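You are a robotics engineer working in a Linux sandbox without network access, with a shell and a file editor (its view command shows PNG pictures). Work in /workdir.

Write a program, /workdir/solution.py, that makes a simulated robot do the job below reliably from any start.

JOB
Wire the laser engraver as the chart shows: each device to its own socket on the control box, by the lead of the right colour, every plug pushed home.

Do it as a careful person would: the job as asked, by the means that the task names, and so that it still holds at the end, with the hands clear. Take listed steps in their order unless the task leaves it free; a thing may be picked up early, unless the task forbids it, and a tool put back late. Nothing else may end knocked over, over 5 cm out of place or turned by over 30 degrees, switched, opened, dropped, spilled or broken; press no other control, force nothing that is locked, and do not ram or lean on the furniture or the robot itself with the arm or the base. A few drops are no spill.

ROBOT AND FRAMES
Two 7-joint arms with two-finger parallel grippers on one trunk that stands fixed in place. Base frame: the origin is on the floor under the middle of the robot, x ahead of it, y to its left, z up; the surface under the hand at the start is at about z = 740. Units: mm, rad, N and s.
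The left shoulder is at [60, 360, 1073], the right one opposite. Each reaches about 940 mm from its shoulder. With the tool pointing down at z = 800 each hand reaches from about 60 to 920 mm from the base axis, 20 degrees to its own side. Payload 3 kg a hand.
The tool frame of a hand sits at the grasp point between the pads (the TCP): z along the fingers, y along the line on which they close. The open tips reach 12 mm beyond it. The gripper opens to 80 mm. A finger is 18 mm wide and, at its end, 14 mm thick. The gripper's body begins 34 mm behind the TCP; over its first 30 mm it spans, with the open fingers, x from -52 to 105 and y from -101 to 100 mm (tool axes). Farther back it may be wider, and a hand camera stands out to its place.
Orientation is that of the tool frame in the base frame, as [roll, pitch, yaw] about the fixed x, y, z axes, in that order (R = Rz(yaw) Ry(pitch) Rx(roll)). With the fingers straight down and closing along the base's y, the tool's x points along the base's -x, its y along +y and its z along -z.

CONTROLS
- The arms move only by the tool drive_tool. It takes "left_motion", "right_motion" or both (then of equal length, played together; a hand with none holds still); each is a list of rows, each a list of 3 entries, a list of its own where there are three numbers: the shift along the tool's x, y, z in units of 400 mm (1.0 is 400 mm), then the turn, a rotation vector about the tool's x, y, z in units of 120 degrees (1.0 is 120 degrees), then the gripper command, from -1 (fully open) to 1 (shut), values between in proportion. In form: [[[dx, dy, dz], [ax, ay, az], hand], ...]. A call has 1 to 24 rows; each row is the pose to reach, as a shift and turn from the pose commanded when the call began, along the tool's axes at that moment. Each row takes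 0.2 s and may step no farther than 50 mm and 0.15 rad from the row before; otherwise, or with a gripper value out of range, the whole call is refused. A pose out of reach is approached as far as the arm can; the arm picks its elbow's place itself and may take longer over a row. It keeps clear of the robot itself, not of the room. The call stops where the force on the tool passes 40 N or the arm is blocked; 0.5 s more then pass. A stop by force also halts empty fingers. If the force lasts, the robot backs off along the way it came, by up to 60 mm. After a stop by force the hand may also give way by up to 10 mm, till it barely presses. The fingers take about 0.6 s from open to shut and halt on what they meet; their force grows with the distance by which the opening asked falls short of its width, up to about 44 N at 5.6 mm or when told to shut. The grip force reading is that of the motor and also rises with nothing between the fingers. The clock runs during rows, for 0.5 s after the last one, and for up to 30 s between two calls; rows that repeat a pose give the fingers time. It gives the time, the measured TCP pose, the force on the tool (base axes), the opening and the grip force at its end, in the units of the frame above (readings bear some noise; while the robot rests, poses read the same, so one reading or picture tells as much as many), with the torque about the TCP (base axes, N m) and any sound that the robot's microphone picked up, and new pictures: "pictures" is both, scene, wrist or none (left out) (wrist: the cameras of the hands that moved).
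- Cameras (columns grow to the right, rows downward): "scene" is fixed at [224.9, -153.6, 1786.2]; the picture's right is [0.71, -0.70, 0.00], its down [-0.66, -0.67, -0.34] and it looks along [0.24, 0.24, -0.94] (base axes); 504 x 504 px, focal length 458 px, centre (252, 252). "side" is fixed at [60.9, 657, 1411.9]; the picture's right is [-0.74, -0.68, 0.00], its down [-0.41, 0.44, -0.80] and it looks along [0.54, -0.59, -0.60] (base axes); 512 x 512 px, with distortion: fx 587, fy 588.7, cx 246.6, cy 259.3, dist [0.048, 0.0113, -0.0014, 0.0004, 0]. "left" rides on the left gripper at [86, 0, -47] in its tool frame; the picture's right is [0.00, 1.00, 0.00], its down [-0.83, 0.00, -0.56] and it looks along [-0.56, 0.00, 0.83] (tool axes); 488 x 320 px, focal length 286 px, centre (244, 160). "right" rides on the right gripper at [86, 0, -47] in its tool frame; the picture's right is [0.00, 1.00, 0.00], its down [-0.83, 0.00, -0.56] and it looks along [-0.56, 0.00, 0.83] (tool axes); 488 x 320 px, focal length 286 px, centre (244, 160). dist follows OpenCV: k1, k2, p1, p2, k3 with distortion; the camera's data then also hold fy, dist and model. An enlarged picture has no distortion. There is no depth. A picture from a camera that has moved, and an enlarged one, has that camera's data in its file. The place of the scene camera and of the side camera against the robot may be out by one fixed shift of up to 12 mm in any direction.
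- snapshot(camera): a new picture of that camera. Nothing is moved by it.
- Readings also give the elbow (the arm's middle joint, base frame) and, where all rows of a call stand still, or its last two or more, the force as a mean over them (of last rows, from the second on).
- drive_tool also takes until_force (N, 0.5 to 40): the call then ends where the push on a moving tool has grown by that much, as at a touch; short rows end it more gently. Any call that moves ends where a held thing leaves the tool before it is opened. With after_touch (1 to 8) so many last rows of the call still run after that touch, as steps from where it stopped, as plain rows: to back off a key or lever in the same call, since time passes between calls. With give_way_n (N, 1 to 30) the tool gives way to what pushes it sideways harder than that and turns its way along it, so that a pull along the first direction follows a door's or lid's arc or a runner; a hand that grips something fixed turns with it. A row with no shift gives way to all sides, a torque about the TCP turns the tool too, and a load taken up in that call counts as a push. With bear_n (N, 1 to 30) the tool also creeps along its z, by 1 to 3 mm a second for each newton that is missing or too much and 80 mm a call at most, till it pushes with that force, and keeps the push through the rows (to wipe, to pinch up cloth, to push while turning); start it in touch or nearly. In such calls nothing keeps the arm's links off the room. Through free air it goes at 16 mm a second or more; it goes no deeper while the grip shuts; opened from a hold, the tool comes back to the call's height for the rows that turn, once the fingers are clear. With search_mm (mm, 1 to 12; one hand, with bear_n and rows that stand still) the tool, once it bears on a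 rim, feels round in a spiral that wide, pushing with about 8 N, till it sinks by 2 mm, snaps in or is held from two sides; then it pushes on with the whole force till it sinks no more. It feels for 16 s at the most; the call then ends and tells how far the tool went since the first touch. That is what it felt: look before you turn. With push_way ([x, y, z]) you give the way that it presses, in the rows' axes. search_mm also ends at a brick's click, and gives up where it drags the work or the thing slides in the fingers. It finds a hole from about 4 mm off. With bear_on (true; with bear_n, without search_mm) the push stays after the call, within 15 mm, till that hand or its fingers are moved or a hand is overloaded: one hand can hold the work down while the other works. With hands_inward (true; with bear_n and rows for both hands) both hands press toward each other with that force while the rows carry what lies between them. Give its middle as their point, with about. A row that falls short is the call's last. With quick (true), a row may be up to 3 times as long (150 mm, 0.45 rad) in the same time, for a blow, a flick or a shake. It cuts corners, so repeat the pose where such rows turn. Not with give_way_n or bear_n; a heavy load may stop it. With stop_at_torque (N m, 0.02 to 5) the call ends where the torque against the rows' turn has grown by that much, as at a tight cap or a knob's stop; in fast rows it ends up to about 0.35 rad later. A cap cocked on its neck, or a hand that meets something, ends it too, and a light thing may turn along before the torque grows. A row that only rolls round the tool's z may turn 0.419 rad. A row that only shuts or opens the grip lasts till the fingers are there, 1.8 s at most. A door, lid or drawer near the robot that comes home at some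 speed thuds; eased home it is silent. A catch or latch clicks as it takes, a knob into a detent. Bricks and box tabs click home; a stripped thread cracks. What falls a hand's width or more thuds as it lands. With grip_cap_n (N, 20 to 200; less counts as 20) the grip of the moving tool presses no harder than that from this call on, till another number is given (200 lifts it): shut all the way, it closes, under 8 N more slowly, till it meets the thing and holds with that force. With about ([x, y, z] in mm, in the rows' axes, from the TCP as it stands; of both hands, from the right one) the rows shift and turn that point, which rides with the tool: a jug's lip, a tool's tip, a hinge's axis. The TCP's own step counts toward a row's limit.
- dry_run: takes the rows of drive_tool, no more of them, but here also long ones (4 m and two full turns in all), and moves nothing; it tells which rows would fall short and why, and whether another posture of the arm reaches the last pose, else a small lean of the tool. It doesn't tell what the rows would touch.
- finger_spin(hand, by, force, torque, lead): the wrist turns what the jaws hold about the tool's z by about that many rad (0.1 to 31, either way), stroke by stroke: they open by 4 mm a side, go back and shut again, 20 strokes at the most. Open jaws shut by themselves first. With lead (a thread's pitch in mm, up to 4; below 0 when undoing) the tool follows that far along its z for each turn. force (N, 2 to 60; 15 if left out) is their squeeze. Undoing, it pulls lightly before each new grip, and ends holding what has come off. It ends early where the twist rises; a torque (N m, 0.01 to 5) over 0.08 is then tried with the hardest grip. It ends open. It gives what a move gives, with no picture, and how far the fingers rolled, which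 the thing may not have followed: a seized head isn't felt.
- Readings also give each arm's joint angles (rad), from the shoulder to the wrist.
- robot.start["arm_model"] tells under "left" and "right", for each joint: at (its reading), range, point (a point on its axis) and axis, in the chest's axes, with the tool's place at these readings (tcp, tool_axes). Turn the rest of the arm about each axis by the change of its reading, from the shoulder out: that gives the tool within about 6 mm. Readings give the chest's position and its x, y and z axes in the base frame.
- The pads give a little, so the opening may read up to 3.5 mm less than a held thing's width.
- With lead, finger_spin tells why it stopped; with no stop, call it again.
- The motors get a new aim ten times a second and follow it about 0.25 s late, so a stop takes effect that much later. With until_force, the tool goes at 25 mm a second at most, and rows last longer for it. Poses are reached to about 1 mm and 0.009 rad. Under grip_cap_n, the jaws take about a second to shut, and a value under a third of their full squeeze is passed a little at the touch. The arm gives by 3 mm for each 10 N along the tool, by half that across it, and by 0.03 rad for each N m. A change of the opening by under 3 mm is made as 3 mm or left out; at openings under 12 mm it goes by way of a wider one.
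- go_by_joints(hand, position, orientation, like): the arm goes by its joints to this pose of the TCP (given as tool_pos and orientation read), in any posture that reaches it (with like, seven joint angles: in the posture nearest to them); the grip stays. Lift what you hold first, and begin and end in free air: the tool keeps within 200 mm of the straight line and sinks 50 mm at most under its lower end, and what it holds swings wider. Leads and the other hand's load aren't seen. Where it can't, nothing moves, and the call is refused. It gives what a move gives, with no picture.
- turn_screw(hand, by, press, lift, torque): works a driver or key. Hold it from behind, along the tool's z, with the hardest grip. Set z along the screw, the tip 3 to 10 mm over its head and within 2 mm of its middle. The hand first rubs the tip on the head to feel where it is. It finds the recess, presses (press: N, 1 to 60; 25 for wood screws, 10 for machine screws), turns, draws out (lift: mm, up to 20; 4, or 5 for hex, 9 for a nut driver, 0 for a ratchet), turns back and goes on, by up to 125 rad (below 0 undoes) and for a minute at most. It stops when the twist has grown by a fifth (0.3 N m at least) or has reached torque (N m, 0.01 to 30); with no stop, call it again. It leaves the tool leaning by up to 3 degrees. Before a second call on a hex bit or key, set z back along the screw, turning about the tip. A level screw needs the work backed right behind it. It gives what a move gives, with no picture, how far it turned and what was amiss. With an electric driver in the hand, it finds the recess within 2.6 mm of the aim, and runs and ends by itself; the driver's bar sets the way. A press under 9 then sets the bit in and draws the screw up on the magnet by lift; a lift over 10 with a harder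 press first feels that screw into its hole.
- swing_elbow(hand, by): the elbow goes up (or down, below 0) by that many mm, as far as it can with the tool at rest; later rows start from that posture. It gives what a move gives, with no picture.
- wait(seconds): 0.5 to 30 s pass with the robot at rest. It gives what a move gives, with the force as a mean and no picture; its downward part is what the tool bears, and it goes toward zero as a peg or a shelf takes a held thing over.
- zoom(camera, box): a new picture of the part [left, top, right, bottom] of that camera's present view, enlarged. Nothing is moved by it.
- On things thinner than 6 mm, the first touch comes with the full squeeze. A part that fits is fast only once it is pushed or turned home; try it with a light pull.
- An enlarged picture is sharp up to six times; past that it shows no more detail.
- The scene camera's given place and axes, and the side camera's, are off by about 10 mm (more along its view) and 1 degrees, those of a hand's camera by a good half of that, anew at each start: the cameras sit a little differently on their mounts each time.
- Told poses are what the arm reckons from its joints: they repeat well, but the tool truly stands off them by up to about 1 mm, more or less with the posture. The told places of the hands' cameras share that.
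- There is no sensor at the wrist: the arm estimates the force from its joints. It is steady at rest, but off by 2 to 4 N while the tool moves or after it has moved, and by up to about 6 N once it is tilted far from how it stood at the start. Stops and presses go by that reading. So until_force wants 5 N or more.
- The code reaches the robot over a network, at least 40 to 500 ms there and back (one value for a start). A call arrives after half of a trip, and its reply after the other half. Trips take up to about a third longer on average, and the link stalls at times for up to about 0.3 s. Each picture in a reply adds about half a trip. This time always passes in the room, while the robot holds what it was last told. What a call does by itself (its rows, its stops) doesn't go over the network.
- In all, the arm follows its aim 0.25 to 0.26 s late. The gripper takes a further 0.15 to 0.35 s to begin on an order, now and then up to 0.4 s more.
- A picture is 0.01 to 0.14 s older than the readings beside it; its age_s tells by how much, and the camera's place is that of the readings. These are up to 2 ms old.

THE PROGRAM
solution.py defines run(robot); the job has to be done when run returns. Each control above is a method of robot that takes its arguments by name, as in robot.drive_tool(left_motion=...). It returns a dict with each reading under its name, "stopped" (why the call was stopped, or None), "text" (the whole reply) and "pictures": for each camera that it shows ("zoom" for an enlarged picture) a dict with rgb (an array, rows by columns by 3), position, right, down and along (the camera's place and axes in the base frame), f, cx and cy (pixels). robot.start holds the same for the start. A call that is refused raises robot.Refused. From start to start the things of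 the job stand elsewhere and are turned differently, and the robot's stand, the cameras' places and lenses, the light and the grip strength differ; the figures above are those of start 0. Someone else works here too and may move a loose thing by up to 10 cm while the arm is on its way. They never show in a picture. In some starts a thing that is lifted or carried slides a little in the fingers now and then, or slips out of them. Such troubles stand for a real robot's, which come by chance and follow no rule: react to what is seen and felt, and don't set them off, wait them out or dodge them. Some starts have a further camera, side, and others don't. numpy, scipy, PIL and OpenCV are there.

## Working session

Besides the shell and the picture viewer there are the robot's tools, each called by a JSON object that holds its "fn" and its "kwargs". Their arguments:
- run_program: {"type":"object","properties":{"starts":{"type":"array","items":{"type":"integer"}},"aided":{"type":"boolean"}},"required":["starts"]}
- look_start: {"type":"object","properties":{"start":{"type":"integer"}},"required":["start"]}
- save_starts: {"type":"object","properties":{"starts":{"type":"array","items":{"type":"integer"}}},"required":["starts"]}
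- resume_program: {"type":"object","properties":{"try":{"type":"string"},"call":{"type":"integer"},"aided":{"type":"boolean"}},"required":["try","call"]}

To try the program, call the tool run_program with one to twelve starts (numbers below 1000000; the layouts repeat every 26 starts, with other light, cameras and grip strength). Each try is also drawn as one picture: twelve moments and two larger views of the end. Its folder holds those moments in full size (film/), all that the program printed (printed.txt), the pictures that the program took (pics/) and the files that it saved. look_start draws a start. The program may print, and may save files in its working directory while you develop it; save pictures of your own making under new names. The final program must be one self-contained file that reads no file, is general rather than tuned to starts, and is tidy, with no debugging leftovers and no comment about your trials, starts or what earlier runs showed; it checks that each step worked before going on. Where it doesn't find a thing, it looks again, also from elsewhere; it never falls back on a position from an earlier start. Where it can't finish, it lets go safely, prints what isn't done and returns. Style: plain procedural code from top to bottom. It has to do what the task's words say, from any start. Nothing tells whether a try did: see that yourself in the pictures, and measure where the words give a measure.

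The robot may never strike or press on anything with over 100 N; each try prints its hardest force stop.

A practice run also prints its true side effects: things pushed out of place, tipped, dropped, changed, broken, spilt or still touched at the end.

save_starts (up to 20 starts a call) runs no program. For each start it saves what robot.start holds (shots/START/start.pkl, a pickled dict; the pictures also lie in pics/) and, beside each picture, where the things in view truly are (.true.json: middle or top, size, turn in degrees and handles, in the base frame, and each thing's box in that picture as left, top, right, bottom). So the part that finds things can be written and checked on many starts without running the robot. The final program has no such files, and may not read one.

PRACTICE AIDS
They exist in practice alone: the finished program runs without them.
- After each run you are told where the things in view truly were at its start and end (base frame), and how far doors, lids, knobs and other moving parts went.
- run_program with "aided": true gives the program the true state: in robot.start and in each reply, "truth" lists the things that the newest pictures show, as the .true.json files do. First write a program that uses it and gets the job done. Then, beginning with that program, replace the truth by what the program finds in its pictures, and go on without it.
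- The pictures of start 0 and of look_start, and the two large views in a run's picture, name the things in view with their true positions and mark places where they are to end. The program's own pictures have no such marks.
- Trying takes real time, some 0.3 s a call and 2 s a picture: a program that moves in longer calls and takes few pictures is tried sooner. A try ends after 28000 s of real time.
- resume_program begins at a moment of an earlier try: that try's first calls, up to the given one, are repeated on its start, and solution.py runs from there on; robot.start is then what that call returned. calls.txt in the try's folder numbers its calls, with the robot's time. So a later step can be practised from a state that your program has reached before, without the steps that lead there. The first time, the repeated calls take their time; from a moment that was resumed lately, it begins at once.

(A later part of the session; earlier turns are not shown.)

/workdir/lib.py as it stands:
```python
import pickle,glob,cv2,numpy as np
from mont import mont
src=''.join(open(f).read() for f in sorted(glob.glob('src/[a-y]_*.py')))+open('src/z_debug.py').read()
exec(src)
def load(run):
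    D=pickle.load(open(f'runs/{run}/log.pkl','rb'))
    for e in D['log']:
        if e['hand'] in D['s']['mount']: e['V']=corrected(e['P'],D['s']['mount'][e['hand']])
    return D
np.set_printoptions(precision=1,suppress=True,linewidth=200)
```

{"fn": "run_program", "kwargs": {"starts": [81,83,89,91,93,96,101,78,86,90,99,103], "aided": true}}

```text
start 81: the program ran to its end; ended at 1372 s after 637 calls; force stops 0; side effects: none; picture: runs/042_start81/film.png
truly, at the start (base frame, mm): blue lead middle [722.0, 185.0, 743.0]; blue plug middle [697.0, 90.0, 747.0], turned -129.0 degrees; blue plug middle [659.0, 110.0, 747.0], turned -122.0 degrees; green lead middle [538.0, 289.0, 743.0]; green plug middle [509.0, 164.0, 747.0], turned -2.0 degrees; green plug middle [470.0, 180.0, 747.0], turned 78.0 degrees; red lead middle [530.0, 207.0, 745.0]; red plug middle [587.0, 61.0, 747.0], turned -103.0 degrees; red plug middle [546.0, 51.0, 747.0], turned -115.0 degrees; yellow lead middle [477.0, -104.0, 742.0]; yellow plug middle [499.0, 68.0, 747.0], turned -128.0 degrees; yellow plug middle [457.0, 68.0, 747.0], turned -121.0 degrees; white lead middle [640.0, -214.0, 742.0]; white plug middle [658.0, -82.0, 747.0], turned -122.0 degrees; white plug middle [616.0, -83.0, 747.0], turned -96.0 degrees; orange lead middle [748.0, -166.0, 743.0]
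truly, at the end (base frame, mm): blue lead middle [658.0, 205.0, 760.0]; blue plug middle [751.0, 245.0, 780.0], turned 174.0 degrees; blue plug middle [751.0, 160.0, 780.0], turned -147.0 degrees; green lead middle [646.0, 244.0, 773.0]; green plug middle [751.0, 350.0, 780.0], turned -90.0 degrees; green plug middle [751.0, 120.0, 780.0], turned 90.0 degrees; red lead middle [627.0, 264.0, 754.0]; red plug middle [751.0, 455.0, 780.0], turned 147.0 degrees; red plug middle [751.0, 80.0, 780.0], turned -125.0 degrees; yellow lead middle [626.0, -178.0, 774.0]; yellow plug middle [751.0, -385.0, 830.0], turned -24.0 degrees; yellow plug middle [751.0, 40.0, 780.0], turned -90.0 degrees; white lead middle [664.0, -133.0, 776.0]; white plug middle [751.0, 0.0, 780.0], turned -85.0 degrees; white plug middle [751.0, -255.0, 830.0], turned 66.0 degrees; orange lead middle [668.0, -85.0, 761.0]
All twelve plugs are home.

start 83: the program ran to its end; ended at 2477 s after 1185 calls; force stops 0; side effects: none; picture: runs/042_start83/film.png
truly, at the start (base frame, mm): blue lead middle [594.0, 119.0, 743.0]; blue plug middle [647.0, 37.0, 747.0], turned -30.0 degrees; blue plug middle [608.0, 22.0, 747.0], turned -68.0 degrees; green lead middle [485.0, 129.0, 743.0]; green plug middle [457.0, 5.0, 747.0], turned -156.0 degrees; green plug middle [418.0, 20.0, 747.0], turned -164.0 degrees; red lead middle [574.0, 111.0, 743.0]; red plug middle [594.0, -48.0, 747.0], turned -179.0 degrees; red plug middle [552.0, -49.0, 747.0], turned 171.0 degrees; yellow lead middle [490.0, -372.0, 742.0]; yellow plug middle [473.0, -200.0, 747.0], turned -108.0 degrees; yellow plug middle [432.0, -209.0, 747.0], turned -122.0 degrees; white lead middle [541.0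, -309.0, 742.0]; white plug middle [556.0, -177.0, 747.0], turned -95.0 degrees; white plug middle [514.0, -178.0, 747.0], turned 66.0 degrees; orange lead middle [678.0, -256.0, 743.0]
truly, at the end (base frame, mm): blue lead middle [619.0, 130.0, 761.0]; blue plug middle [701.0, 145.0, 780.0], turned 144.0 degrees; blue plug middle [701.0, 60.0, 780.0], turned -113.0 degrees; green lead middle [591.0, 136.0, 758.0]; green plug middle [701.0, 250.0, 780.0], turned 140.0 degrees; green plug middle [701.0, 20.0, 780.0], turned -70.0 degrees; red lead middle [618.0, 158.0, 756.0]; red plug middle [701.0, 355.0, 780.0], turned 107.0 degrees; red plug middle [701.0, -20.0, 780.0], turned 108.0 degrees; yellow lead middle [577.0, -278.0, 783.0]; yellow plug middle [701.0, -485.0, 830.0], turned -79.0 degrees; yellow plug middle [701.0, -60.0, 780.0], turned 100.0 degrees; white lead middle [619.0, -232.0, 774.0]; white plug middle [701.0, -100.0, 780.0], turned -90.0 degrees; white plug middle [701.0, -355.0, 830.0], turned 67.0 degrees; orange lead middle [609.0, -188.0, 760.0]
All twelve plugs are home.

start 89: the program ran to its end; ended at 1455 s after 677 calls; force stops 1, the hardest at 40 N; side effects: none; picture: runs/042_start89/film.png
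truly, at the start (base frame, mm): blue lead middle [608.0, 405.0, 744.0]; blue plug middle [671.0, 327.0, 747.0], turned 59.0 degrees; blue plug middle [634.0, 314.0, 748.0], turned -61.0 degrees; green lead middle [442.0, 374.0, 743.0]; green plug middle [453.0, 247.0, 747.0], turned -131.0 degrees; green plug middle [411.0, 250.0, 747.0], turned -131.0 degrees; red lead middle [575.0, 308.0, 743.0]; red plug middle [626.0, 158.0, 747.0], turned -12.0 degrees; red plug middle [587.0, 145.0, 747.0], turned -55.0 degrees; yellow lead middle [459.0, -177.0, 743.0]; yellow plug middle [474.0, -10.0, 747.0], turned 102.0 degrees; yellow plug middle [395.0, -6.0, 748.0], turned -73.0 degrees; white lead middle [454.0, -42.0, 744.0]; white plug middle [529.0, 58.0, 747.0], turned -73.0 degrees; white plug middle [480.0, 98.0, 747.0], turned -39.0 degrees; orange lead middle [576.0, -99.0, 743.0]
truly, at the end (base frame, mm): blue lead middle [636.0, 274.0, 767.0]; blue plug middle [701.0, 260.0, 780.0], turned 147.0 degrees; blue plug middle [701.0, 345.0, 780.0], turned 131.0 degrees; green lead middle [590.0, 337.0, 761.0]; green plug middle [701.0, 450.0, 780.0], turned -165.0 degrees; green plug middle [701.0, 220.0, 780.0], turned -104.0 degrees; red lead middle [602.0, 368.0, 759.0]; red plug middle [701.0, 180.0, 780.0], turned 90.0 degrees; red plug middle [701.0, 555.0, 780.0], turned 102.0 degrees; yellow lead middle [642.0, -72.0, 794.0]; yellow plug middle [701.0, -285.0, 830.0], turned 80.0 degrees; yellow plug middle [701.0, 140.0, 780.0], turned 90.0 degrees; white lead middle [614.0, -26.0, 777.0]; white plug middle [701.0, -155.0, 830.0], turned -48.0 degrees; white plug middle [701.0, 100.0, 780.0], turned -78.0 degrees; orange lead middle [609.0, 13.0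, 760.0]
All twelve plugs are home.

start 91: the program ran to its end; ended at 1496 s after 604 calls; force stops 0; side effects: none; picture: runs/042_start91/film.png
truly, at the start (base frame, mm): blue lead middle [731.0, 233.0, 743.0]; blue plug middle [717.0, 134.0, 747.0], turned 78.0 degrees; blue plug middle [679.0, 152.0, 747.0], turned -149.0 degrees; green lead middle [433.0, 138.0, 741.0]; green plug middle [511.0, 37.0, 747.0], turned -157.0 degrees; green plug middle [474.0, 17.0, 747.0], turned -122.0 degrees; red lead middle [608.0, 164.0, 742.0]; red plug middle [599.0, 1.0, 747.0], turned 84.0 degrees; red plug middle [561.0, 19.0, 747.0], turned -105.0 degrees; yellow lead middle [543.0, -355.0, 742.0]; yellow plug middle [520.0, -184.0, 747.0], turned -114.0 degrees; yellow plug middle [480.0, -194.0, 747.0], turned -107.0 degrees; white lead middle [636.0, -318.0, 743.0]; white plug middle [656.0, -186.0, 747.0], turned -90.0 degrees; white plug middle [615.0, -186.0, 747.0], turned -163.0 degrees; orange lead middle [659.0, -196.0, 754.0]
truly, at the end (base frame, mm): blue lead middle [658.0, 148.0, 760.0]; blue plug middle [751.0, 195.0, 780.0], turned 101.0 degrees; blue plug middle [751.0, 110.0, 780.0], turned -179.0 degrees; green lead middle [640.0, 188.0, 762.0]; green plug middle [751.0, 300.0, 780.0], turned 94.0 degrees; green plug middle [751.0, 70.0, 780.0], turned -121.0 degrees; red lead middle [635.0, 217.0, 768.0]; red plug middle [751.0, 405.0, 780.0], turned 131.0 degrees; red plug middle [751.0, 30.0, 780.0], turned 47.0 degrees; yellow lead middle [628.0, -227.0, 784.0]; yellow plug middle [751.0, -435.0, 830.0], turned -18.0 degrees; yellow plug middle [750.0, -10.0, 781.0], turned 36.0 degrees; white lead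 middle [648.0, -177.0, 783.0]; white plug middle [751.0, -50.0, 780.0], turned 100.0 degrees; white plug middle [751.0, -305.0, 830.0], turned -31.0 degrees; orange lead middle [668.0, -149.0, 777.0]
All twelve plugs are home.

start 93: the program ran to its end; ended at 1603 s after 686 calls; force stops 1, the hardest at 44 N; side effects: none; picture: runs/042_start93/film.png
truly, at the start (base frame, mm): blue lead middle [643.0, 94.0, 743.0]; blue plug middle [651.0, -3.0, 747.0], turned -110.0 degrees; blue plug middle [609.0, 2.0, 747.0], turned -102.0 degrees; green lead middle [487.0, 147.0, 743.0]; green plug middle [459.0, 22.0, 747.0], turned -165.0 degrees; green plug middle [420.0, 38.0, 747.0], turned 172.0 degrees; red lead middle [485.0, 100.0, 746.0]; red plug middle [507.0, -54.0, 747.0], turned -98.0 degrees; red plug middle [465.0, -52.0, 747.0], turned -82.0 degrees; yellow lead middle [540.0, -374.0, 742.0]; yellow plug middle [568.0, -204.0, 747.0], turned -162.0 degrees; yellow plug middle [526.0, -202.0, 747.0], turned -163.0 degrees; white lead middle [531.0, -260.0, 743.0]; white plug middle [542.0, -127.0, 747.0], turned 180.0 degrees; white plug middle [500.0, -132.0, 747.0], turned -168.0 degrees; orange lead middle [641.0, -300.0, 743.0]
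truly, at the end (base frame, mm): blue lead middle [608.0, 105.0, 762.0]; blue plug middle [701.0, 145.0, 780.0], turned 26.0 degrees; blue plug middle [700.0, 60.0, 781.0], turned 3.0 degrees; green lead middle [589.0, 138.0, 766.0]; green plug middle [701.0, 250.0, 780.0], turned 45.0 degrees; green plug middle [700.0, 20.0, 781.0], turned -90.0 degrees; red lead middle [578.0, 165.0, 754.0]; red plug middle [700.0, 355.0, 780.0], turned 48.0 degrees; red plug middle [701.0, -20.0, 780.0], turned -91.0 degrees; yellow lead middle [583.0, -276.0, 780.0]; yellow plug middle [700.0, -60.0, 781.0], turned -90.0 degrees; yellow plug middle [700.0, -485.0, 830.0], turned -166.0 degrees; white lead middle [595.0, -237.0, 787.0]; white plug middle [700.0, -355.0, 831.0], turned 177.0 degrees; white plug middle [700.0, -100.0, 781.0], turned 17.0 degrees; orange lead middle [691.0, -326.0, 816.0]
Not done: no plug in Y on the control box, Y on the device

start 96: the program ran to its end; ended at 1782 s after 649 calls; force stops 0; side effects: none; picture: runs/042_start96/film.png
truly, at the start (base frame, mm): blue lead middle [639.0, 267.0, 745.0]; blue plug middle [702.0, 192.0, 747.0], turned -62.0 degrees; blue plug middle [665.0, 171.0, 747.0], turned -62.0 degrees; green lead middle [523.0, 331.0, 743.0]; green plug middle [523.0, 203.0, 747.0], turned -136.0 degrees; green plug middle [482.0, 210.0, 747.0], turned -136.0 degrees; red lead middle [640.0, 258.0, 743.0]; red plug middle [598.0, 103.0, 747.0], turned 67.0 degrees; red plug middle [559.0, 120.0, 747.0], turned -98.0 degrees; yellow lead middle [524.0, -115.0, 742.0]; yellow plug middle [503.0, 57.0, 747.0], turned 155.0 degrees; yellow plug middle [462.0, 46.0, 747.0], turned -95.0 degrees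; white lead middle [599.0, -159.0, 742.0]; white plug middle [599.0, -26.0, 747.0], turned -94.0 degrees; white plug middle [558.0, -33.0, 747.0], turned 45.0 degrees; orange lead middle [695.0, -65.0, 743.0]
truly, at the end (base frame, mm): blue lead middle [675.0, 242.0, 759.0]; blue plug middle [751.0, 210.0, 780.0], turned 90.0 degrees; blue plug middle [751.0, 295.0, 780.0], turned 104.0 degrees; green lead middle [640.0, 286.0, 758.0]; green plug middle [751.0, 400.0, 780.0], turned 125.0 degrees; green plug middle [751.0, 170.0, 780.0], turned 174.0 degrees; red lead middle [702.0, 317.0, 759.0]; red plug middle [751.0, 505.0, 780.0], turned 118.0 degrees; red plug middle [751.0, 130.0, 780.0], turned 90.0 degrees; yellow lead middle [627.0, -128.0, 783.0]; yellow plug middle [751.0, -335.0, 830.0], turned -81.0 degrees; yellow plug middle [751.0, 90.0, 780.0], turned -150.0 degrees; white lead middle [664.0, -83.0, 777.0]; white plug middle [750.0, 50.0, 781.0], turned -135.0 degrees; white plug middle [751.0, -205.0, 830.0], turned -38.0 degrees; orange lead middle [658.0, -37.0, 761.0]
All twelve plugs are home.

start 101: the program ran to its end; ended at 1411 s after 622 calls; force stops 1, the hardest at 40 N; side effects: none; picture: runs/042_start101/film.png
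truly, at the start (base frame, mm): blue lead middle [581.0, 123.0, 743.0]; blue plug middle [567.0, 24.0, 747.0], turned 78.0 degrees; blue plug middle [529.0, 42.0, 747.0], turned -148.0 degrees; green lead middle [378.0, 232.0, 743.0]; green plug middle [374.0, 113.0, 747.0], turned -85.0 degrees; green plug middle [325.0, 108.0, 747.0], turned 106.0 degrees; red lead middle [450.0, 187.0, 742.0]; red plug middle [463.0, 29.0, 747.0], turned 93.0 degrees; red plug middle [420.0, 31.0, 747.0], turned -88.0 degrees; yellow lead middle [348.0, -258.0, 742.0]; yellow plug middle [372.0, -87.0, 747.0], turned -129.0 degrees; yellow plug middle [330.0, -86.0, 747.0], turned -122.0 degrees; white lead middle [437.0, -223.0, 742.0]; white plug middle [453.0, -91.0, 747.0], turned -121.0 degrees; white plug middle [412.0, -92.0, 747.0], turned -96.0 degrees; orange lead middle [611.0, -292.0, 743.0]
truly, at the end (base frame, mm): blue lead middle [517.0, 155.0, 762.0]; blue plug middle [601.0, 110.0, 780.0], turned -145.0 degrees; blue plug middle [601.0, 195.0, 780.0], turned -149.0 degrees; green lead middle [489.0, 185.0, 762.0]; green plug middle [601.0, 300.0, 780.0], turned 155.0 degrees; green plug middle [601.0, 70.0, 780.0], turned 174.0 degrees; red lead middle [484.0, 223.0, 770.0]; red plug middle [601.0, 405.0, 780.0], turned 128.0 degrees; red plug middle [601.0, 30.0, 780.0], turned 21.0 degrees; yellow lead middle [477.0, -228.0, 783.0]; yellow plug middle [601.0, -435.0, 830.0], turned 23.0 degrees; yellow plug middle [601.0, -10.0, 780.0], turned 96.0 degrees; white lead middle [493.0, -183.0, 773.0]; white plug middle [601.0, -305.0, 830.0], turned -68.0 degrees; white plug middle [601.0, -50.0, 780.0], turned -84.0 degrees; orange lead middle [550.0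, -104.0, 782.0]
All twelve plugs are home.

start 78: the program ran to its end; ended at 1333 s after 545 calls; force stops 2, the hardest at 40 N; side effects: none; picture: runs/042_start78/film.png
truly, at the start (base frame, mm): blue lead middle [513.0, 109.0, 743.0]; blue plug middle [552.0, 19.0, 747.0], turned -91.0 degrees; blue plug middle [511.0, 11.0, 747.0], turned -83.0 degrees; green lead middle [304.0, 216.0, 742.0]; green plug middle [352.0, 97.0, 747.0], turned -147.0 degrees; green plug middle [310.0, 88.0, 747.0], turned -166.0 degrees; red lead middle [380.0, 190.0, 742.0]; red plug middle [427.0, 36.0, 747.0], turned -93.0 degrees; red plug middle [386.0, 29.0, 747.0], turned -133.0 degrees; yellow lead middle [388.0, -283.0, 742.0]; yellow plug middle [367.0, -111.0, 747.0], turned -115.0 degrees; yellow plug middle [326.0, -121.0, 747.0], turned -107.0 degrees; white lead middle [440.0, -218.0, 742.0]; white plug middle [448.0, -85.0, 747.0], turned -118.0 degrees; white plug middle [406.0, -89.0, 747.0], turned -92.0 degrees; orange lead middle [528.0, -277.0, 743.0]
truly, at the end (base frame, mm): blue lead middle [508.0, 154.0, 761.0]; blue plug middle [601.0, 195.0, 780.0], turned -167.0 degrees; blue plug middle [601.0, 110.0, 780.0], turned 65.0 degrees; green lead middle [489.0, 185.0, 763.0]; green plug middle [601.0, 300.0, 780.0], turned -93.0 degrees; green plug middle [601.0, 70.0, 780.0], turned -99.0 degrees; red lead middle [481.0, 221.0, 767.0]; red plug middle [601.0, 405.0, 780.0], turned -162.0 degrees; red plug middle [601.0, 30.0, 780.0], turned 56.0 degrees; yellow lead middle [476.0, -226.0, 782.0]; yellow plug middle [601.0, -435.0, 830.0], turned 6.0 degrees; yellow plug middle [601.0, -10.0, 780.0], turned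 102.0 degrees; white lead middle [492.0, -186.0, 778.0]; white plug middle [601.0, -305.0, 830.0], turned -88.0 degrees; white plug middle [601.0, -50.0, 780.0], turned -90.0 degrees; orange lead middle [522.0, -126.0, 760.0]
All twelve plugs are home.

start 86: the program ran to its end; ended at 1323 s after 547 calls; force stops 1, the hardest at 40 N; side effects: none; picture: runs/042_start86/film.png
truly, at the start (base frame, mm): blue lead middle [601.0, 259.0, 743.0]; blue plug middle [671.0, 189.0, 747.0], turned -77.0 degrees; blue plug middle [635.0, 166.0, 747.0], turned -55.0 degrees; green lead middle [490.0, 301.0, 744.0]; green plug middle [458.0, 177.0, 747.0], turned -40.0 degrees; green plug middle [419.0, 194.0, 747.0], turned 129.0 degrees; red lead middle [519.0, 348.0, 743.0]; red plug middle [540.0, 190.0, 747.0], turned 89.0 degrees; red plug middle [509.0, 191.0, 747.0], turned -98.0 degrees; yellow lead middle [463.0, -69.0, 742.0]; yellow plug middle [469.0, 103.0, 747.0], turned -123.0 degrees; yellow plug middle [427.0, 100.0, 747.0], turned -116.0 degrees; white lead middle [567.0, -75.0, 742.0]; white plug middle [550.0, 57.0, 747.0], turned -107.0 degrees; white plug middle [510.0, 46.0, 747.0], turned -81.0 degrees; orange lead middle [687.0, -176.0, 743.0]
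truly, at the end (base frame, mm): blue lead middle [617.0, 254.0, 760.0]; blue plug middle [701.0, 210.0, 780.0], turned -116.0 degrees; blue plug middle [701.0, 295.0, 780.0], turned -178.0 degrees; green lead middle [604.0, 287.0, 765.0]; green plug middle [701.0, 400.0, 780.0], turned 142.0 degrees; green plug middle [701.0, 170.0, 780.0], turned -107.0 degrees; red lead middle [599.0, 321.0, 773.0]; red plug middle [701.0, 505.0, 780.0], turned -141.0 degrees; red plug middle [701.0, 130.0, 780.0], turned 57.0 degrees; yellow lead middle [577.0, -128.0, 782.0]; yellow plug middle [701.0, -335.0, 830.0], turned 65.0 degrees; yellow plug middle [701.0, 90.0, 780.0], turned 91.0 degrees; white lead middle [595.0, -87.0, 785.0]; white plug middle [701.0, -205.0, 830.0], turned -77.0 degrees; white plug middle [701.0, 50.0, 780.0], turned 105.0 degrees; orange lead middle [636.0, -6.0, 771.0]
All twelve plugs are home.

start 90: the program ran to its end; ended at 1686 s after 841 calls; force stops 0; side effects: none; picture: runs/042_start90/film.png
truly, at the start (base frame, mm): blue lead middle [600.0, 265.0, 743.0]; blue plug middle [639.0, 174.0, 747.0], turned -79.0 degrees; blue plug middle [597.0, 167.0, 747.0], turned -100.0 degrees; green lead middle [463.0, 323.0, 743.0]; green plug middle [465.0, 196.0, 747.0], turned -164.0 degrees; green plug middle [424.0, 200.0, 747.0], turned 158.0 degrees; red lead middle [521.0, 340.0, 743.0]; red plug middle [554.0, 182.0, 747.0], turned 5.0 degrees; red plug middle [512.0, 182.0, 747.0], turned -18.0 degrees; yellow lead middle [344.0, -9.0, 666.0]; yellow plug middle [441.0, 76.0, 748.0], turned -137.0 degrees; yellow plug middle [416.0, 104.0, 748.0], turned -126.0 degrees; white lead middle [493.0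, -99.0, 742.0]; white plug middle [541.0, 25.0, 747.0], turned -135.0 degrees; white plug middle [500.0, 34.0, 747.0], turned -110.0 degrees; orange lead middle [682.0, -45.0, 743.0]
truly, at the end (base frame, mm): blue lead middle [589.0, 367.0, 752.0]; blue plug middle [700.0, 345.0, 780.0], turned 150.0 degrees; blue plug middle [577.0, 258.0, 747.0], turned 92.0 degrees; green lead middle [590.0, 336.0, 760.0]; green plug middle [701.0, 450.0, 780.0], turned 90.0 degrees; green plug middle [701.0, 220.0, 780.0], turned 37.0 degrees; red lead middle [584.0, 363.0, 756.0]; red plug middle [701.0, 555.0, 780.0], turned 90.0 degrees; red plug middle [701.0, 180.0, 780.0], turned 111.0 degrees; yellow lead middle [578.0, -76.0, 768.0]; yellow plug middle [701.0, -285.0, 830.0], turned -57.0 degrees; yellow plug middle [701.0, 140.0, 781.0], turned -146.0 degrees; white lead middle [597.0, -27.0, 784.0]; white plug middle [701.0, 100.0, 781.0], turned 26.0 degrees; white plug middle [700.0, -155.0, 830.0], turned -138.0 degrees; orange lead middle [617.0, 15.0, 762.0]
Not done: no plug in AIR on the control box

start 99: the program ran to its end; ended at 1523 s after 625 calls; force stops 0; side effects: none; picture: runs/042_start99/film.png
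truly, at the start (base frame, mm): blue lead middle [675.0, 263.0, 743.0]; blue plug middle [649.0, 167.0, 747.0], turned 59.0 degrees; blue plug middle [612.0, 188.0, 747.0], turned 147.0 degrees; green lead middle [452.0, 275.0, 743.0]; green plug middle [468.0, 148.0, 747.0], turned -128.0 degrees; green plug middle [426.0, 150.0, 747.0], turned -129.0 degrees; red lead middle [527.0, 236.0, 742.0]; red plug middle [570.0, 82.0, 747.0], turned -95.0 degrees; red plug middle [528.0, 76.0, 747.0], turned -133.0 degrees; yellow lead middle [408.0, -200.0, 742.0]; yellow plug middle [470.0, -39.0, 747.0], turned -34.0 degrees; yellow plug middle [429.0, -29.0, 747.0], turned -29.0 degrees; white lead middle [541.0, -138.0, 742.0]; white plug middle [557.0, -6.0, 747.0], turned -121.0 degrees; white plug middle [515.0, -8.0, 747.0], turned -95.0 degrees; orange lead middle [611.0, -220.0, 743.0]
truly, at the end (base frame, mm): blue lead middle [617.0, 205.0, 761.0]; blue plug middle [701.0, 160.0, 780.0], turned 127.0 degrees; blue plug middle [701.0, 245.0, 780.0], turned 147.0 degrees; green lead middle [589.0, 235.0, 763.0]; green plug middle [701.0, 350.0, 780.0], turned 118.0 degrees; green plug middle [701.0, 120.0, 780.0], turned -90.0 degrees; red lead middle [582.0, 271.0, 767.0]; red plug middle [701.0, 455.0, 780.0], turned 114.0 degrees; red plug middle [701.0, 80.0, 780.0], turned 7.0 degrees; yellow lead middle [578.0, -175.0, 769.0]; yellow plug middle [701.0, -385.0, 830.0], turned 69.0 degrees; yellow plug middle [701.0, 40.0, 780.0], turned -73.0 degrees; white lead middle [593.0, -133.0, 773.0]; white plug middle [701.0, -255.0, 830.0], turned -38.0 degrees; white plug middle [701.0, 0.0, 780.0], turned -88.0 degrees; orange lead middle [646.0, -52.0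, 771.0]
All twelve plugs are home.

start 103: the program ran to its end; ended at 1729 s after 642 calls; force stops 0; side effects: none; picture: runs/042_start103/film.png
truly, at the start (base frame, mm): blue lead middle [716.0, 324.0, 743.0]; blue plug middle [676.0, 234.0, 747.0], turned -132.0 degrees; blue plug middle [642.0, 259.0, 747.0], turned 0.0 degrees; green lead middle [536.0, 360.0, 743.0]; green plug middle [522.0, 233.0, 747.0], turned -147.0 degrees; green plug middle [482.0, 244.0, 747.0], turned -155.0 degrees; red lead middle [607.0, 252.0, 745.0]; red plug middle [635.0, 96.0, 747.0], turned 80.0 degrees; red plug middle [593.0, 94.0, 747.0], turned -76.0 degrees; yellow lead middle [533.0, -79.0, 742.0]; yellow plug middle [555.0, 95.0, 747.0], turned 117.0 degrees; yellow plug middle [516.0, 81.0, 747.0], turned -107.0 degrees; white lead middle [586.0, -193.0, 742.0]; white plug middle [620.0, -65.0, 747.0], turned -129.0 degrees; white plug middle [578.0, -61.0, 747.0], turned -104.0 degrees; orange lead middle [679.0, -134.0, 743.0]
truly, at the end (base frame, mm): blue lead middle [666.0, 278.0, 765.0]; blue plug middle [751.0, 295.0, 780.0], turned 180.0 degrees; blue plug middle [751.0, 210.0, 780.0], turned 179.0 degrees; green lead middle [640.0, 285.0, 759.0]; green plug middle [751.0, 400.0, 780.0], turned 159.0 degrees; green plug middle [751.0, 169.0, 780.0], turned 97.0 degrees; red lead middle [671.0, 306.0, 757.0]; red plug middle [751.0, 505.0, 780.0], turned 131.0 degrees; red plug middle [751.0, 130.0, 780.0], turned 37.0 degrees; yellow lead middle [630.0, -120.0, 767.0]; yellow plug middle [751.0, -335.0, 830.0], turned 51.0 degrees; yellow plug middle [751.0, 90.0, 780.0], turned -85.0 degrees; white lead middle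 [664.0, -82.0, 777.0]; white plug middle [751.0, 50.0, 780.0], turned -173.0 degrees; white plug middle [751.0, -205.0, 830.0], turned 42.0 degrees; orange lead middle [690.0, -6.0, 770.0]
All twelve plugs are home.
```

```bash
cd /workdir && cp -r src src_042 && python3 brief.py 042_start93 042_start90 042_start83 | sed 's/ MISS#[0-9]*\[-[0-9]*,-[0-9][0-9],-*[0-9]\]//g' | cut -c1-330
```

```text
== 042_start93
#64 blue(63,39,-100d,0.73) pinch back10 put[-91,14]g27.4
#81 blue(149,53,-110d,0.77) grip g13.0/9.8 | AIR-dev snap d7.2
#104 blue(111,94,-60d,0.70) grip g13.0/11.1 | AIR-box snap d6.1
#127 red(207,-12,-90d,0.75) grip g13.0/11.3 | POWER-dev snap d7.7
#150 red(267,1,-90d,0.72) grip g13.2/7.2 g13.0/12.2 | POWER-box snap d6.9
#178 green(255,67,-90d,0.71) grip g13.0/11.1 | FAN-dev snap d7.6
#201 green(297,85,-130d,0.73) grip g13.0/10.7 | FAN-box snap d7.2
#225 yellow(145,-164,90d,0.70) pinch back10 put[-93,0]g27.4
#246 orange(46,-167,90d,0.71) pinch back10 put[-87,21]g27.4
#263 orange(128,-146,90d,0.68) pinch back10 put[8,49]g27.5
#280 orange(115,-97,100d,0.60) pinch back10 no pinch 0.00
#295 orange(85,-103,50d,0.64) pinch back7 put[-57,56]g27.4
#312 orange(145,-44,60d,0.64) pinch back10 put[24,-35]g28.1
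#329 orange(121,-79,60d,0.56) pinch back10 put[-55,49]g27.8
#346 orange(179,-28,60d,0.64) pinch back10 put[37,-7]g27.5
#363 orange(141,-36,70d,0.61) pinch back10 put[20,-21]g27.6
#384 orange(121,-58,70d,0.63) pinch back10 put[-69,35]g28.0
#401 orange(193,-19,60d,0.59) pinch back10 put[36,-7]g27.6
#418 orange(157,-25,70d,0.62) pinch back10 put[35,-14]g27.7
#435 orange(123,-40,70d,0.60) drag
#446 orange(155,-34,110d,0.55) drag STOP#452[0,0,4]
  survey#472 9 orange(120,-36,70d,0.59) orange(154,-34,110d,0.50)
#472 orange(120,-36,70d,0.59) pinch back10 no pinch 18.60
#485 orange(124,-29,80d,0.54) drag put[-73,21]g3.5 STOP#495[0,-1,14] put[-17,42]g3.4
#506 orange(141,15,90d,0.69) pinch back10 put[-70,-7]g27.4 STOP#516[1,0,6] put[-35,-49]g27.4 STOP#520[-1,0,13] put[-49,42]g27.4
#535 white(181,-86,100d,0.52) grip g13.1/8.6 OFF[-24.9, 0.4, 2.7]t96 | LASER-dev None d5.4 [7. -1.3 2.3] push:None | LASER-dev snap d7.9
#562 white(239,-95,110d,0.83) grip g13.0/11.0 | LASER-box snap d6.7
#589 yellow(188,-163,90d,0.70) grip g13.0/11.1 | X-dev snap d5.6
#614 yellow(252,-167,90d,0.61) grip g13.0/11.0 | X-box snap d5.9
== 042_start90

#64 blue(76,16,-80d,0.73) pinch back10 put[-71,-49]g27.5
#81 blue(120,-15,-60d,0.62) pinch back10 put[-70,-35]g27.5
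#98 blue(193,-50,-60d,0.65) pinch back10 put[37,14]g27.5
#115 blue(158,-34,-60d,0.68) pinch
#122 blue(159,-34,-60d,0.63) pinch
#129 blue(196,-41,-100d,0.67) pinch back10 put[-28,7]g27.5
#146 blue(222,-36,-110d,0.72) grip g13.2/7.5 g13.2/10.8 | AIR-dev snap d6.3
#174 blue(175,5,-90d,0.80) drag STOP#178[-1,1,5] cord hover 174.54 0.56 -78.91 676 cord descend 173.95 5.10 89.96 810 STOP#188[0,0,14]
#194 red(164,34,-90d,0.72) pinch back10 put[35,0]g27.5
#211 red(130,34,-80d,0.71) grip g13.2/10.7 | POWER-dev snap d6.4
#234 red(202,21,-80d,0.71) grip g13.2/10.6 | POWER-box snap d6.9
  survey#271 9 green(296,25,-100d,0.71) green(251,12,-110d,0.70)
#271 green(251,12,-110d,0.70) grip g13.0/10.7 | FAN-dev snap d6.8
#294 green(262,57,-120d,0.69) grip g13.2/11.6 | FAN-box snap d6.6
  survey#332 9 white(174,-134,80d,0.73) orange(23,-107,100d,0.71) orange(66,-112,100d,0.70) white(215,-125,80d,0.67) yellow(274,-86,40d,0.37,cov)
#332 white(174,-134,80d,0.73) pinch back10 put[-85,-14]g27.5
  survey#369 8 white(217,-129,80d,0.75) white(254,-142,100d,0.74) orange(65,-112,100d,0.70) orange(23,-107,100d,0.70) yellow(273,-83,40d,0.68) yellow(298,-55,50d,0.62)
#369 orange(65,-112,100d,0.70) pinch back10 put[-54,-7]g27.3
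#386 orange(116,-118,100d,0.69) grip g13.0/11.2 | Y-dev snap d7.8
#411 orange(50,-136,70d,0.63) pinch back13 put[-70,21]g27.5
#428 orange(98,-113,90d,0.64) pinch back10 put[-28,0]g27.5
#445 orange(119,-110,100d,0.62) grip g13.0/11.2 | Y-box snap d7.8
  survey#480 8 white(253,-141,100d,0.75) white(217,-128,80d,0.72) yellow(273,-83,40d,0.68) yellow(298,-55,50d,0.65)
#480 white(217,-128,80d,0.72) grip g13.2/11.1 | LASER-dev snap d6.9
#503 white(275,-145,110d,0.73) grip g13.0/11.1 | LASER-box snap d6.4
  survey#540 9 yellow(275,-86,40d,0.33,cov)
#540 yellow(275,-86,40d,0.33,cov) grip hover:none hover:none entry40 g13.2/8.7 | X-dev snap d6.2
#573 yellow(307,-43,100d,0.64) grip hover:none hover:none hover:none
  survey#598 9 yellow(305,-44,100d,0.31,cov)
#598 yellow(305,-44,100d,0.31,cov) grip g13.0/11.2 | X-box snap d7.2
  survey#636 9  cord hover 164.34 248.34 64.79 1196 cord descend 164.90 245.43 67.25 305 STOP#640[1,1,5]
  survey#660 9  cord hover 164.25 248.39 65.15 1209 cord descend 164.85 245.41 66.74 298 STOP#664[1,0,5]
  survey#684 9  cord hover 163.79 249.12 62.75 1225 cord descend 164.42 246.31 65.08 307 STOP#688[1,0,5]
  survey#710 9  cord hover 164.12 247.94 65.30 1201 cord descend 164.40 245.52 66.40 303 STOP#714[1,0,4]
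  survey#734 9  cord hover 164.18 248.27 65.78 1219 cord descend 164.37 245.94 66.05 317 STOP#738[1,0,5] UNTWIST True [1.377, 0.719, -1.503, 2.33
  survey#759 9  cord hover 163.63 249.00 63.24 1277 cord descend 163.87 246.44 64.95 317 STOP#763[1,0,4]
  survey#785 9  cord hover 163.40 249.64 61.68 1274 cord descend 164.27 246.48 64.58 313 STOP#789[1,0,4]
  survey#809 9  cord hover 163.62 249.20 63.03 1277 cord descend 164.46 246.15 65.33 319 STOP#813[1,0,4]
  survey#833 9  cord hover 163.17 250.28 60.57 1259 cord descend 163.92 247.06 64.10 311 STOP#837[1,0,4]
== 042_start83
#64 blue(69,78,-70d,0.73) pinch back10 put[-121,-21]g27.5
#81 blue(175,53,-110d,0.72) grip g13.3/9.9 | AIR-dev snap d7.9
#104 blue(117,126,-70d,0.69) grip g13.3/10.8 | AIR-box snap d8.2
#127 red(122,-9,-80d,0.68) grip g13.3/11.1 | POWER-dev snap d9.2
#150 red(210,-41,-90d,0.72) grip g13.3/11.0 | POWER-box snap d9.6
#173 green(259,44,-110d,0.70) grip g13.3/11.1 | FAN-dev snap d8.2
#196 green(284,82,-110d,0.69) grip g13.3/10.8 | FAN-box snap d8.5
#220 white(159,-136,90d,0.87) pinch back10 put[-31,49]g27.5 STOP#230[0,-1,7] put[-87,28]g27.5
#245 orange(35,-118,100d,0.68) pinch back13 put[-91,-14]g27.5
#262 orange(122,-130,100d,0.61) grip g13.3/9.4 | Y-dev snap d8.4
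#285 orange(91,-98,50d,0.69) grip
#292 orange(91,-98,50d,0.64) grip g13.3/10.9 | Y-box None d5.8 [17.5 0. 1.] push:snap
#316 white(214,-116,80d,0.74) pinch back10 put[31,42]g27.5
#333 white(185,-72,80d,0.81) grip g13.3/11.4 | LASER-dev snap d6.8
#356 white(260,-119,110d,0.72) grip g13.6/10.0 OFF[-35.2, 0.7, 1.6]t83 | LASER-box None d2.9 [16.8 -1. 1.4] push:None | LASER-box None d4.7 [22.1 -0.8 3.9] push:None put[29,14]g13.3
#390 white(212,-100,130d,0.65) grip g18.4/11.0F
#405 white(210,-100,130d,0.61) grip g18.4/11.0F
#420 white(205,-100,120d,0.51) pinch hover:none back10 put[25,28]g27.5
#439 white(182,-77,110d,0.56) grip g13.9/6.4F no grip 0.00
#457 white(176,-77,110d,0.57) pinch back10 put[-21,-14]g27.2
#482 white(191,-89,120d,0.51) grip g18.4/11.1F
#501 white(145,-220,-90d,0.52) grip hover:none hover:none hover:none
  survey#520 6 white(141,-252,-20d,0.61)
#520 white(141,-252,-20d,0.61) grip hover:none
  survey#539 6 white(139,-253,-20d,0.56)
#539 white(139,-253,-20d,0.56) grip
  survey#562 8 white(193,-91,120d,0.58)
#562 white(193,-91,120d,0.58) pinch back10 put[-25,-7]g27.2
#581 white(119,-282,150d,0.52) pinch hover:none hover:none hover:none
#592 white(211,-96,120d,0.53) drag put[-28,-14]g3.1
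#609 white(235,-110,140d,0.61) grip g18.4/10.8F cord hover 236.42 -100.60 -39.92 253 cord descend 241.32 -101.36 -60.78 80 cord held 18.40
  survey#656 9 yellow(252,-166,100d,0.72) yellow(281,-168,100d,0.70) white(150,-275,-20d,0.45)
#656 white(150,-275,-20d,0.45) grip hover:none
  survey#681 9 white(162,-238,-70d,0.48)
#681 white(162,-238,-70d,0.48) grip hover:none hover:none hover:none
  survey#706 9 white(34,-327,-20d,0.49)
#706 white(34,-327,-20d,0.49) drag hover:none hover:none hover:none
  survey#731 9 white(230,-113,130d,0.49)
#731 white(230,-113,130d,0.49) grip g18.4/11.0F
  survey#760 9 white(161,-236,110d,0.46)
#760 white(161,-236,110d,0.46) grip hover:none hover:none hover:none
  survey#785 9 white(194,-280,-150d,0.47)
#785 white(194,-280,-150d,0.47) grip hover:none hover:none hover:none UNTWIST True [-1.433, 0.45, 1.639, 2.47,
  survey#812 9 white(151,-275,-30d,0.45)
#812 white(151,-275,-30d,0.45) grip hover:none hover:none
  survey#837 9 white(191,-273,30d,0.40)
#837 white(191,-273,30d,0.40) grip hover:none hover:none hover:none
  survey#862 9 white(159,-243,-70d,0.41) cord hover 97.55 257.62 24.88 10 cord descend 103.75 255.12 36.53 22 STOP#866[1,0,5]
  survey#886 9 yellow(252,-167,100d,0.71) yellow(281,-169,100d,0.69) white(226,-113,120d,0.35)
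#886 white(226,-113,120d,0.35) pinch back10 put[29,21]g27.5
#907 white(338,-108,90d,0.50) grip hover:none hover:none hover:none
  survey#930 8 white(185,-92,110d,0.54)
#930 white(185,-92,110d,0.54) grip g13.6/6.8F no grip 7.10
  survey#962 9 white(179,-94,110d,0.46)
#962 white(179,-94,110d,0.46) drag STOP#966[0,0,5]
  survey#986 9 white(138,-257,-20d,0.47)
#986 white(138,-257,-20d,0.47) pinch hover:none back10 no pinch 3.40
#1001 white(169,-100,110d,0.72) grip entry45 g13.3/10.7F | LASER-box snap d6.5
#1026 yellow(253,-168,100d,0.56) pinch back10 put[33,7]g27.5
#1043 yellow(218,-161,100d,0.63) grip g13.3/11.2 | X-dev None d3.6 [15.4 -0.7 0.4] push:snap
#1067 yellow(300,-177,110d,0.64) grip g13.3/10.4 | X-box snap d8.1
again POWER-box:13.3 FAN-box:13.3 AIR-box:13.3 AIR-dev:13.3 FAN-dev:13.3 POWER-dev:13.3 X-box:13.3 LASER-box:13.3 Y-box:13.3 Y-dev:13.3 LASER-dev:13.3 X-dev:13.3
```

View /workdir/runs/042_start93/film.png

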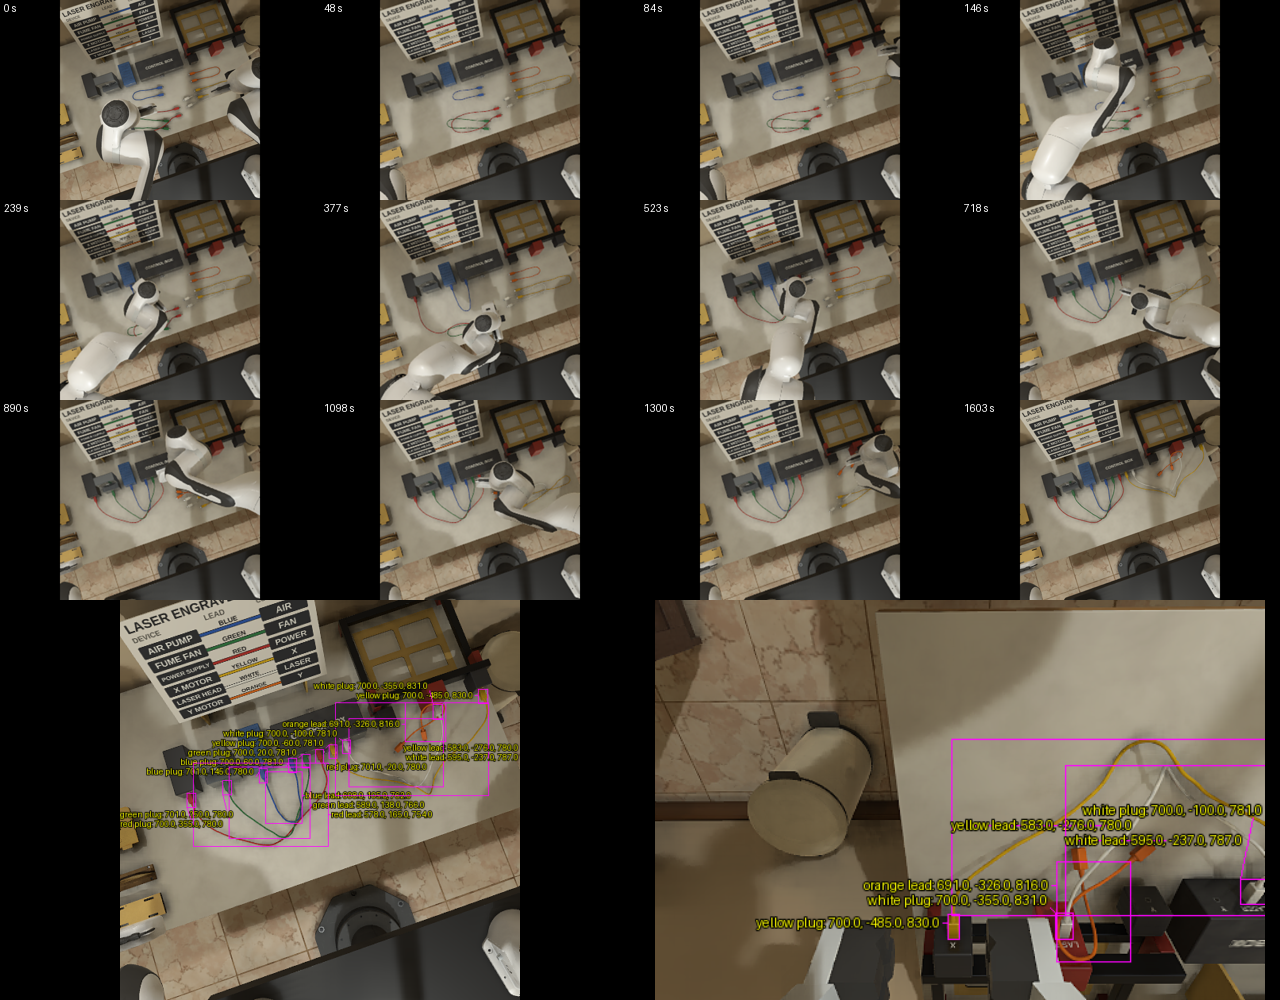

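```bash
cd /workdir && cat seq2.py t_plan.py; grep -n "survey\|choice" runs/042_start93/debug.txt | sed -n 14,60p | cut -c1-260
```

```text
import sys
from lib import *
ims=[];lab=[]
for a in sys.argv[1:]:
    run,ns=a.split(':'); D=load(run)
    for n in ns.split(','):
        e=min(D['log'],key=lambda e:abs(e['n']-int(n)))
        ims.append(e['P']['rgb'][...,::-1].copy()); lab.append(f"{run[4:]} {e['n']} {e['tag']}")
mont(ims[:16],'v/a.png',4 if len(ims)>6 else 3 if len(ims)>4 else 2,1.0 if len(ims)>6 else 1.3,lab)
import sys,time
from lib import *
def test(run,ns,filled,hand,colour):
    D=load(run); s=SimpleNamespace(**D["s"]); s.tries=[]
    for k in s.sockets: k.filled = k.name.replace(' on the control box', '-box').replace(' on the device', '-dev') in filled.split()
    class R:
        def snapshot(self,camera): return {'pictures':{camera:self.P}}
    s.robot=R(); s.views=[]; seen=[]
    for n in ns:
        s.robot.P=min((e for e in D['log'] if e['tag']=='survey'),key=lambda e:abs(e['n']-n))['P']
        v=look_down(s,hand); s.views.append(v); seen+=find_plugs(s,v,v['position']+[50,0,0],250)
    plugs=[]
    for p in sorted(seen,key=lambda p:-p.score):
        if all(apart(p,o)>12 for o in plugs) and sum(o.colour==p.colour for o in plugs)<2: plugs.append(p)
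    loose=[k.colour for k in s.sockets if not k.filled]
    t=time.time(); s.loops=np.vstack([np.empty((0,3))]+[find_cord(s,v,c) for v in s.views for c in CHART.values() if c not in loose]); print(run,len(s.loops),'t',round(time.time()-t,2))
    for p in plugs:
        if p.colour in colour:
            t=time.time(); o=[q for q in plugs if q is not p]
            g=make_plan(s,hand,p,o,'grip'); h=make_plan(s,hand,p,o,'pinch'); d=make_plan(s,hand,p,o,'drag')
            print('  ',show(s,p),'grip',g and (round((g.entry-g.position)@heading(g.angles[0])),g.opening,g.angles[1],in_loop(s,g.entry,g.angles[0])),'pinch',h and (h.angles,round(h.opening),round(np.linalg.norm((h.position-p.centre)[:2]))),'drag',d and (d.angles,d.opening,round(np.linalg.norm((d.position-p.centre)[:2]))),round(time.time()-t,2))
S='AIR-dev AIR-box Y-dev Y-box'
test('026_start22',[313,315],S,'left','red')
test('026_start18',[323,325],S+' POWER-dev POWER-box LASER-dev','right','white')
test('026_start23',[156,158],'AIR-dev AIR-box','right','orange')
test('026_start23',[196,198,200,202],'AIR-dev AIR-box Y-dev','right','orange')
test('026_start15',[250,252],S+' POWER-dev POWER-box','right','yellow white')
test('026_start13',[411,413],S+' POWER-dev POWER-box LASER-dev LASER-box FAN-dev FAN-box','right','yellow')
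test('032_start49',[210,212],'AIR-dev AIR-box Y-dev','right','orange')
test('032_start49',[156,158,160,162],'AIR-dev AIR-box','right','orange')
test('032_start49',[839,841],'AIR-dev AIR-box Y-dev','right','orange')
test('032_start37',[419,421],S+' POWER-dev POWER-box LASER-dev LASER-box FAN-dev FAN-box','right','yellow')
test('032_start37',list(range(488,505,2)),S+' POWER-dev POWER-box LASER-dev LASER-box FAN-dev FAN-box','right','yellow')
test('032_start36',[188,190],'AIR-dev AIR-box','right','orange')
test('032_start29',[285,287,271,273],S+' POWER-dev POWER-box','right','white')
test('034_start63',[365,367],S+' POWER-dev POWER-box LASER-dev LASER-box FAN-dev FAN-box','right','yellow')
72:[482 #201] survey left 2 green(297,85,-130d,0.73)
73:[482 #201] choice green(297,85,-130d,0.73) grip 26
81:[547 #225] survey right 2 white(214,-91,90d,0.83) white(172,-86,90d,0.82) yellow(187,-162,90d,0.70) yellow(145,-164,90d,0.70) orange(46,-167,90d,0.70) orange(87,-164,90d,0.65)
82:[547 #225] choice yellow(145,-164,90d,0.70) pinch 26
86:[585 #242] survey right 2 white(214,-91,90d,0.84) white(172,-86,90d,0.82) orange(46,-167,90d,0.70) yellow(187,-163,90d,0.68) yellow(240,-165,90d,0.66) orange(87,-164,90d,0.62)
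87:[592 #246] survey right 2 white(215,-91,90d,0.85) white(172,-87,90d,0.81) orange(46,-167,90d,0.71) yellow(188,-163,90d,0.69) orange(88,-164,90d,0.66) yellow(240,-165,90d,0.65)
88:[592 #246] choice orange(46,-167,90d,0.71) pinch 26
92:[630 #263] survey right 2 orange(128,-146,90d,0.68) orange(92,-159,60d,0.67)
93:[630 #263] choice orange(128,-146,90d,0.68) pinch 26
97:[666 #280] survey right 2 orange(85,-109,50d,0.62) orange(115,-97,100d,0.60)
98:[666 #280] choice orange(115,-97,100d,0.60) pinch 26
102:[699 #295] survey right 3 orange(85,-103,50d,0.64) orange(108,-87,90d,0.61)
103:[699 #295] choice orange(85,-103,50d,0.64) pinch 26
107:[738 #312] survey right 2 orange(166,-38,90d,0.68) orange(145,-44,60d,0.64)
108:[738 #312] choice orange(145,-44,60d,0.64) pinch 26
112:[774 #329] survey right 2 orange(145,-71,100d,0.66) orange(121,-79,60d,0.56)
113:[774 #329] choice orange(121,-79,60d,0.56) pinch 26
117:[812 #346] survey right 2 orange(200,-23,100d,0.64) orange(179,-28,60d,0.64)
118:[812 #346] choice orange(179,-28,60d,0.64) pinch 26
122:[849 #363] survey right 2 orange(169,-29,100d,0.64) orange(141,-36,70d,0.61)
123:[849 #363] choice orange(141,-36,70d,0.61) pinch 26
127:[886 #380] survey right 2 orange(122,-58,70d,0.66) orange(148,-51,100d,0.60)
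128:[893 #384] survey right 2 white(215,-91,90d,0.83) white(175,-91,100d,0.82) yellow(187,-163,90d,0.69) yellow(241,-165,90d,0.66) orange(121,-58,70d,0.63) orange(147,-51,100d,0.59)
129:[893 #384] choice orange(121,-58,70d,0.63) pinch 26
133:[931 #401] survey right 2 orange(214,-14,100d,0.63) orange(193,-19,60d,0.59)
134:[931 #401] choice orange(193,-19,60d,0.59) pinch 26
138:[968 #418] survey right 2 orange(157,-25,70d,0.62) orange(185,-20,110d,0.60)
139:[968 #418] choice orange(157,-25,70d,0.62) pinch 26
143:[1004 #435] survey right 2 orange(123,-40,70d,0.60) orange(154,-34,110d,0.57)
144:[1004 #435] choice orange(123,-40,70d,0.60) drag 26
148:[1032 #446] survey right 2 orange(122,-40,70d,0.56) orange(155,-34,110d,0.55)
149:[1032 #446] choice orange(155,-34,110d,0.55) drag 26
154:[1093 #472] survey right 9 orange(120,-36,70d,0.59) orange(154,-34,110d,0.50)
155:[1093 #472] choice orange(120,-36,70d,0.59) pinch 26
159:[1123 #485] survey right 2 orange(124,-29,80d,0.54) orange(153,-31,120d,0.52)
160:[1123 #485] choice orange(124,-29,80d,0.54) drag 26
166:[1174 #506] survey right 2 orange(141,15,90d,0.69) orange(161,14,110d,0.67)
167:[1174 #506] choice orange(141,15,90d,0.69) pinch 26
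175:[1229 #531] survey right 2 orange(191,57,90d,0.66) orange(218,47,130d,0.66)
176:[1235 #535] survey right 2 white(214,-89,90d,0.85) yellow(188,-163,90d,0.69) yellow(240,-164,90d,0.66) orange(192,57,90d,0.65) orange(218,48,130d,0.65) white(181,-86,100d,0.52)
177:[1235 #535] choice white(181,-86,100d,0.52) grip 26
188:[1322 #562] survey right 2 white(239,-95,110d,0.83)
189:[1322 #562] choice white(239,-95,110d,0.83) grip 26
197:[1391 #589] survey right 3 orange(49,-284,-180d,0.73) yellow(188,-163,90d,0.70) yellow(240,-165,90d,0.63) orange(61,-203,130d,0.58)
198:[1391 #589] choice yellow(188,-163,90d,0.70) grip 26
206:[1461 #614] survey right 2 yellow(252,-167,90d,0.61)
207:[1461 #614] choice yellow(252,-167,90d,0.61) grip 26
```

```bash
cd /workdir && python3 seq2.py 042_start93:223,244,261,278,293,310,327,344,382,399,433,483,504,533,560,587
```

```text
(no output)
```

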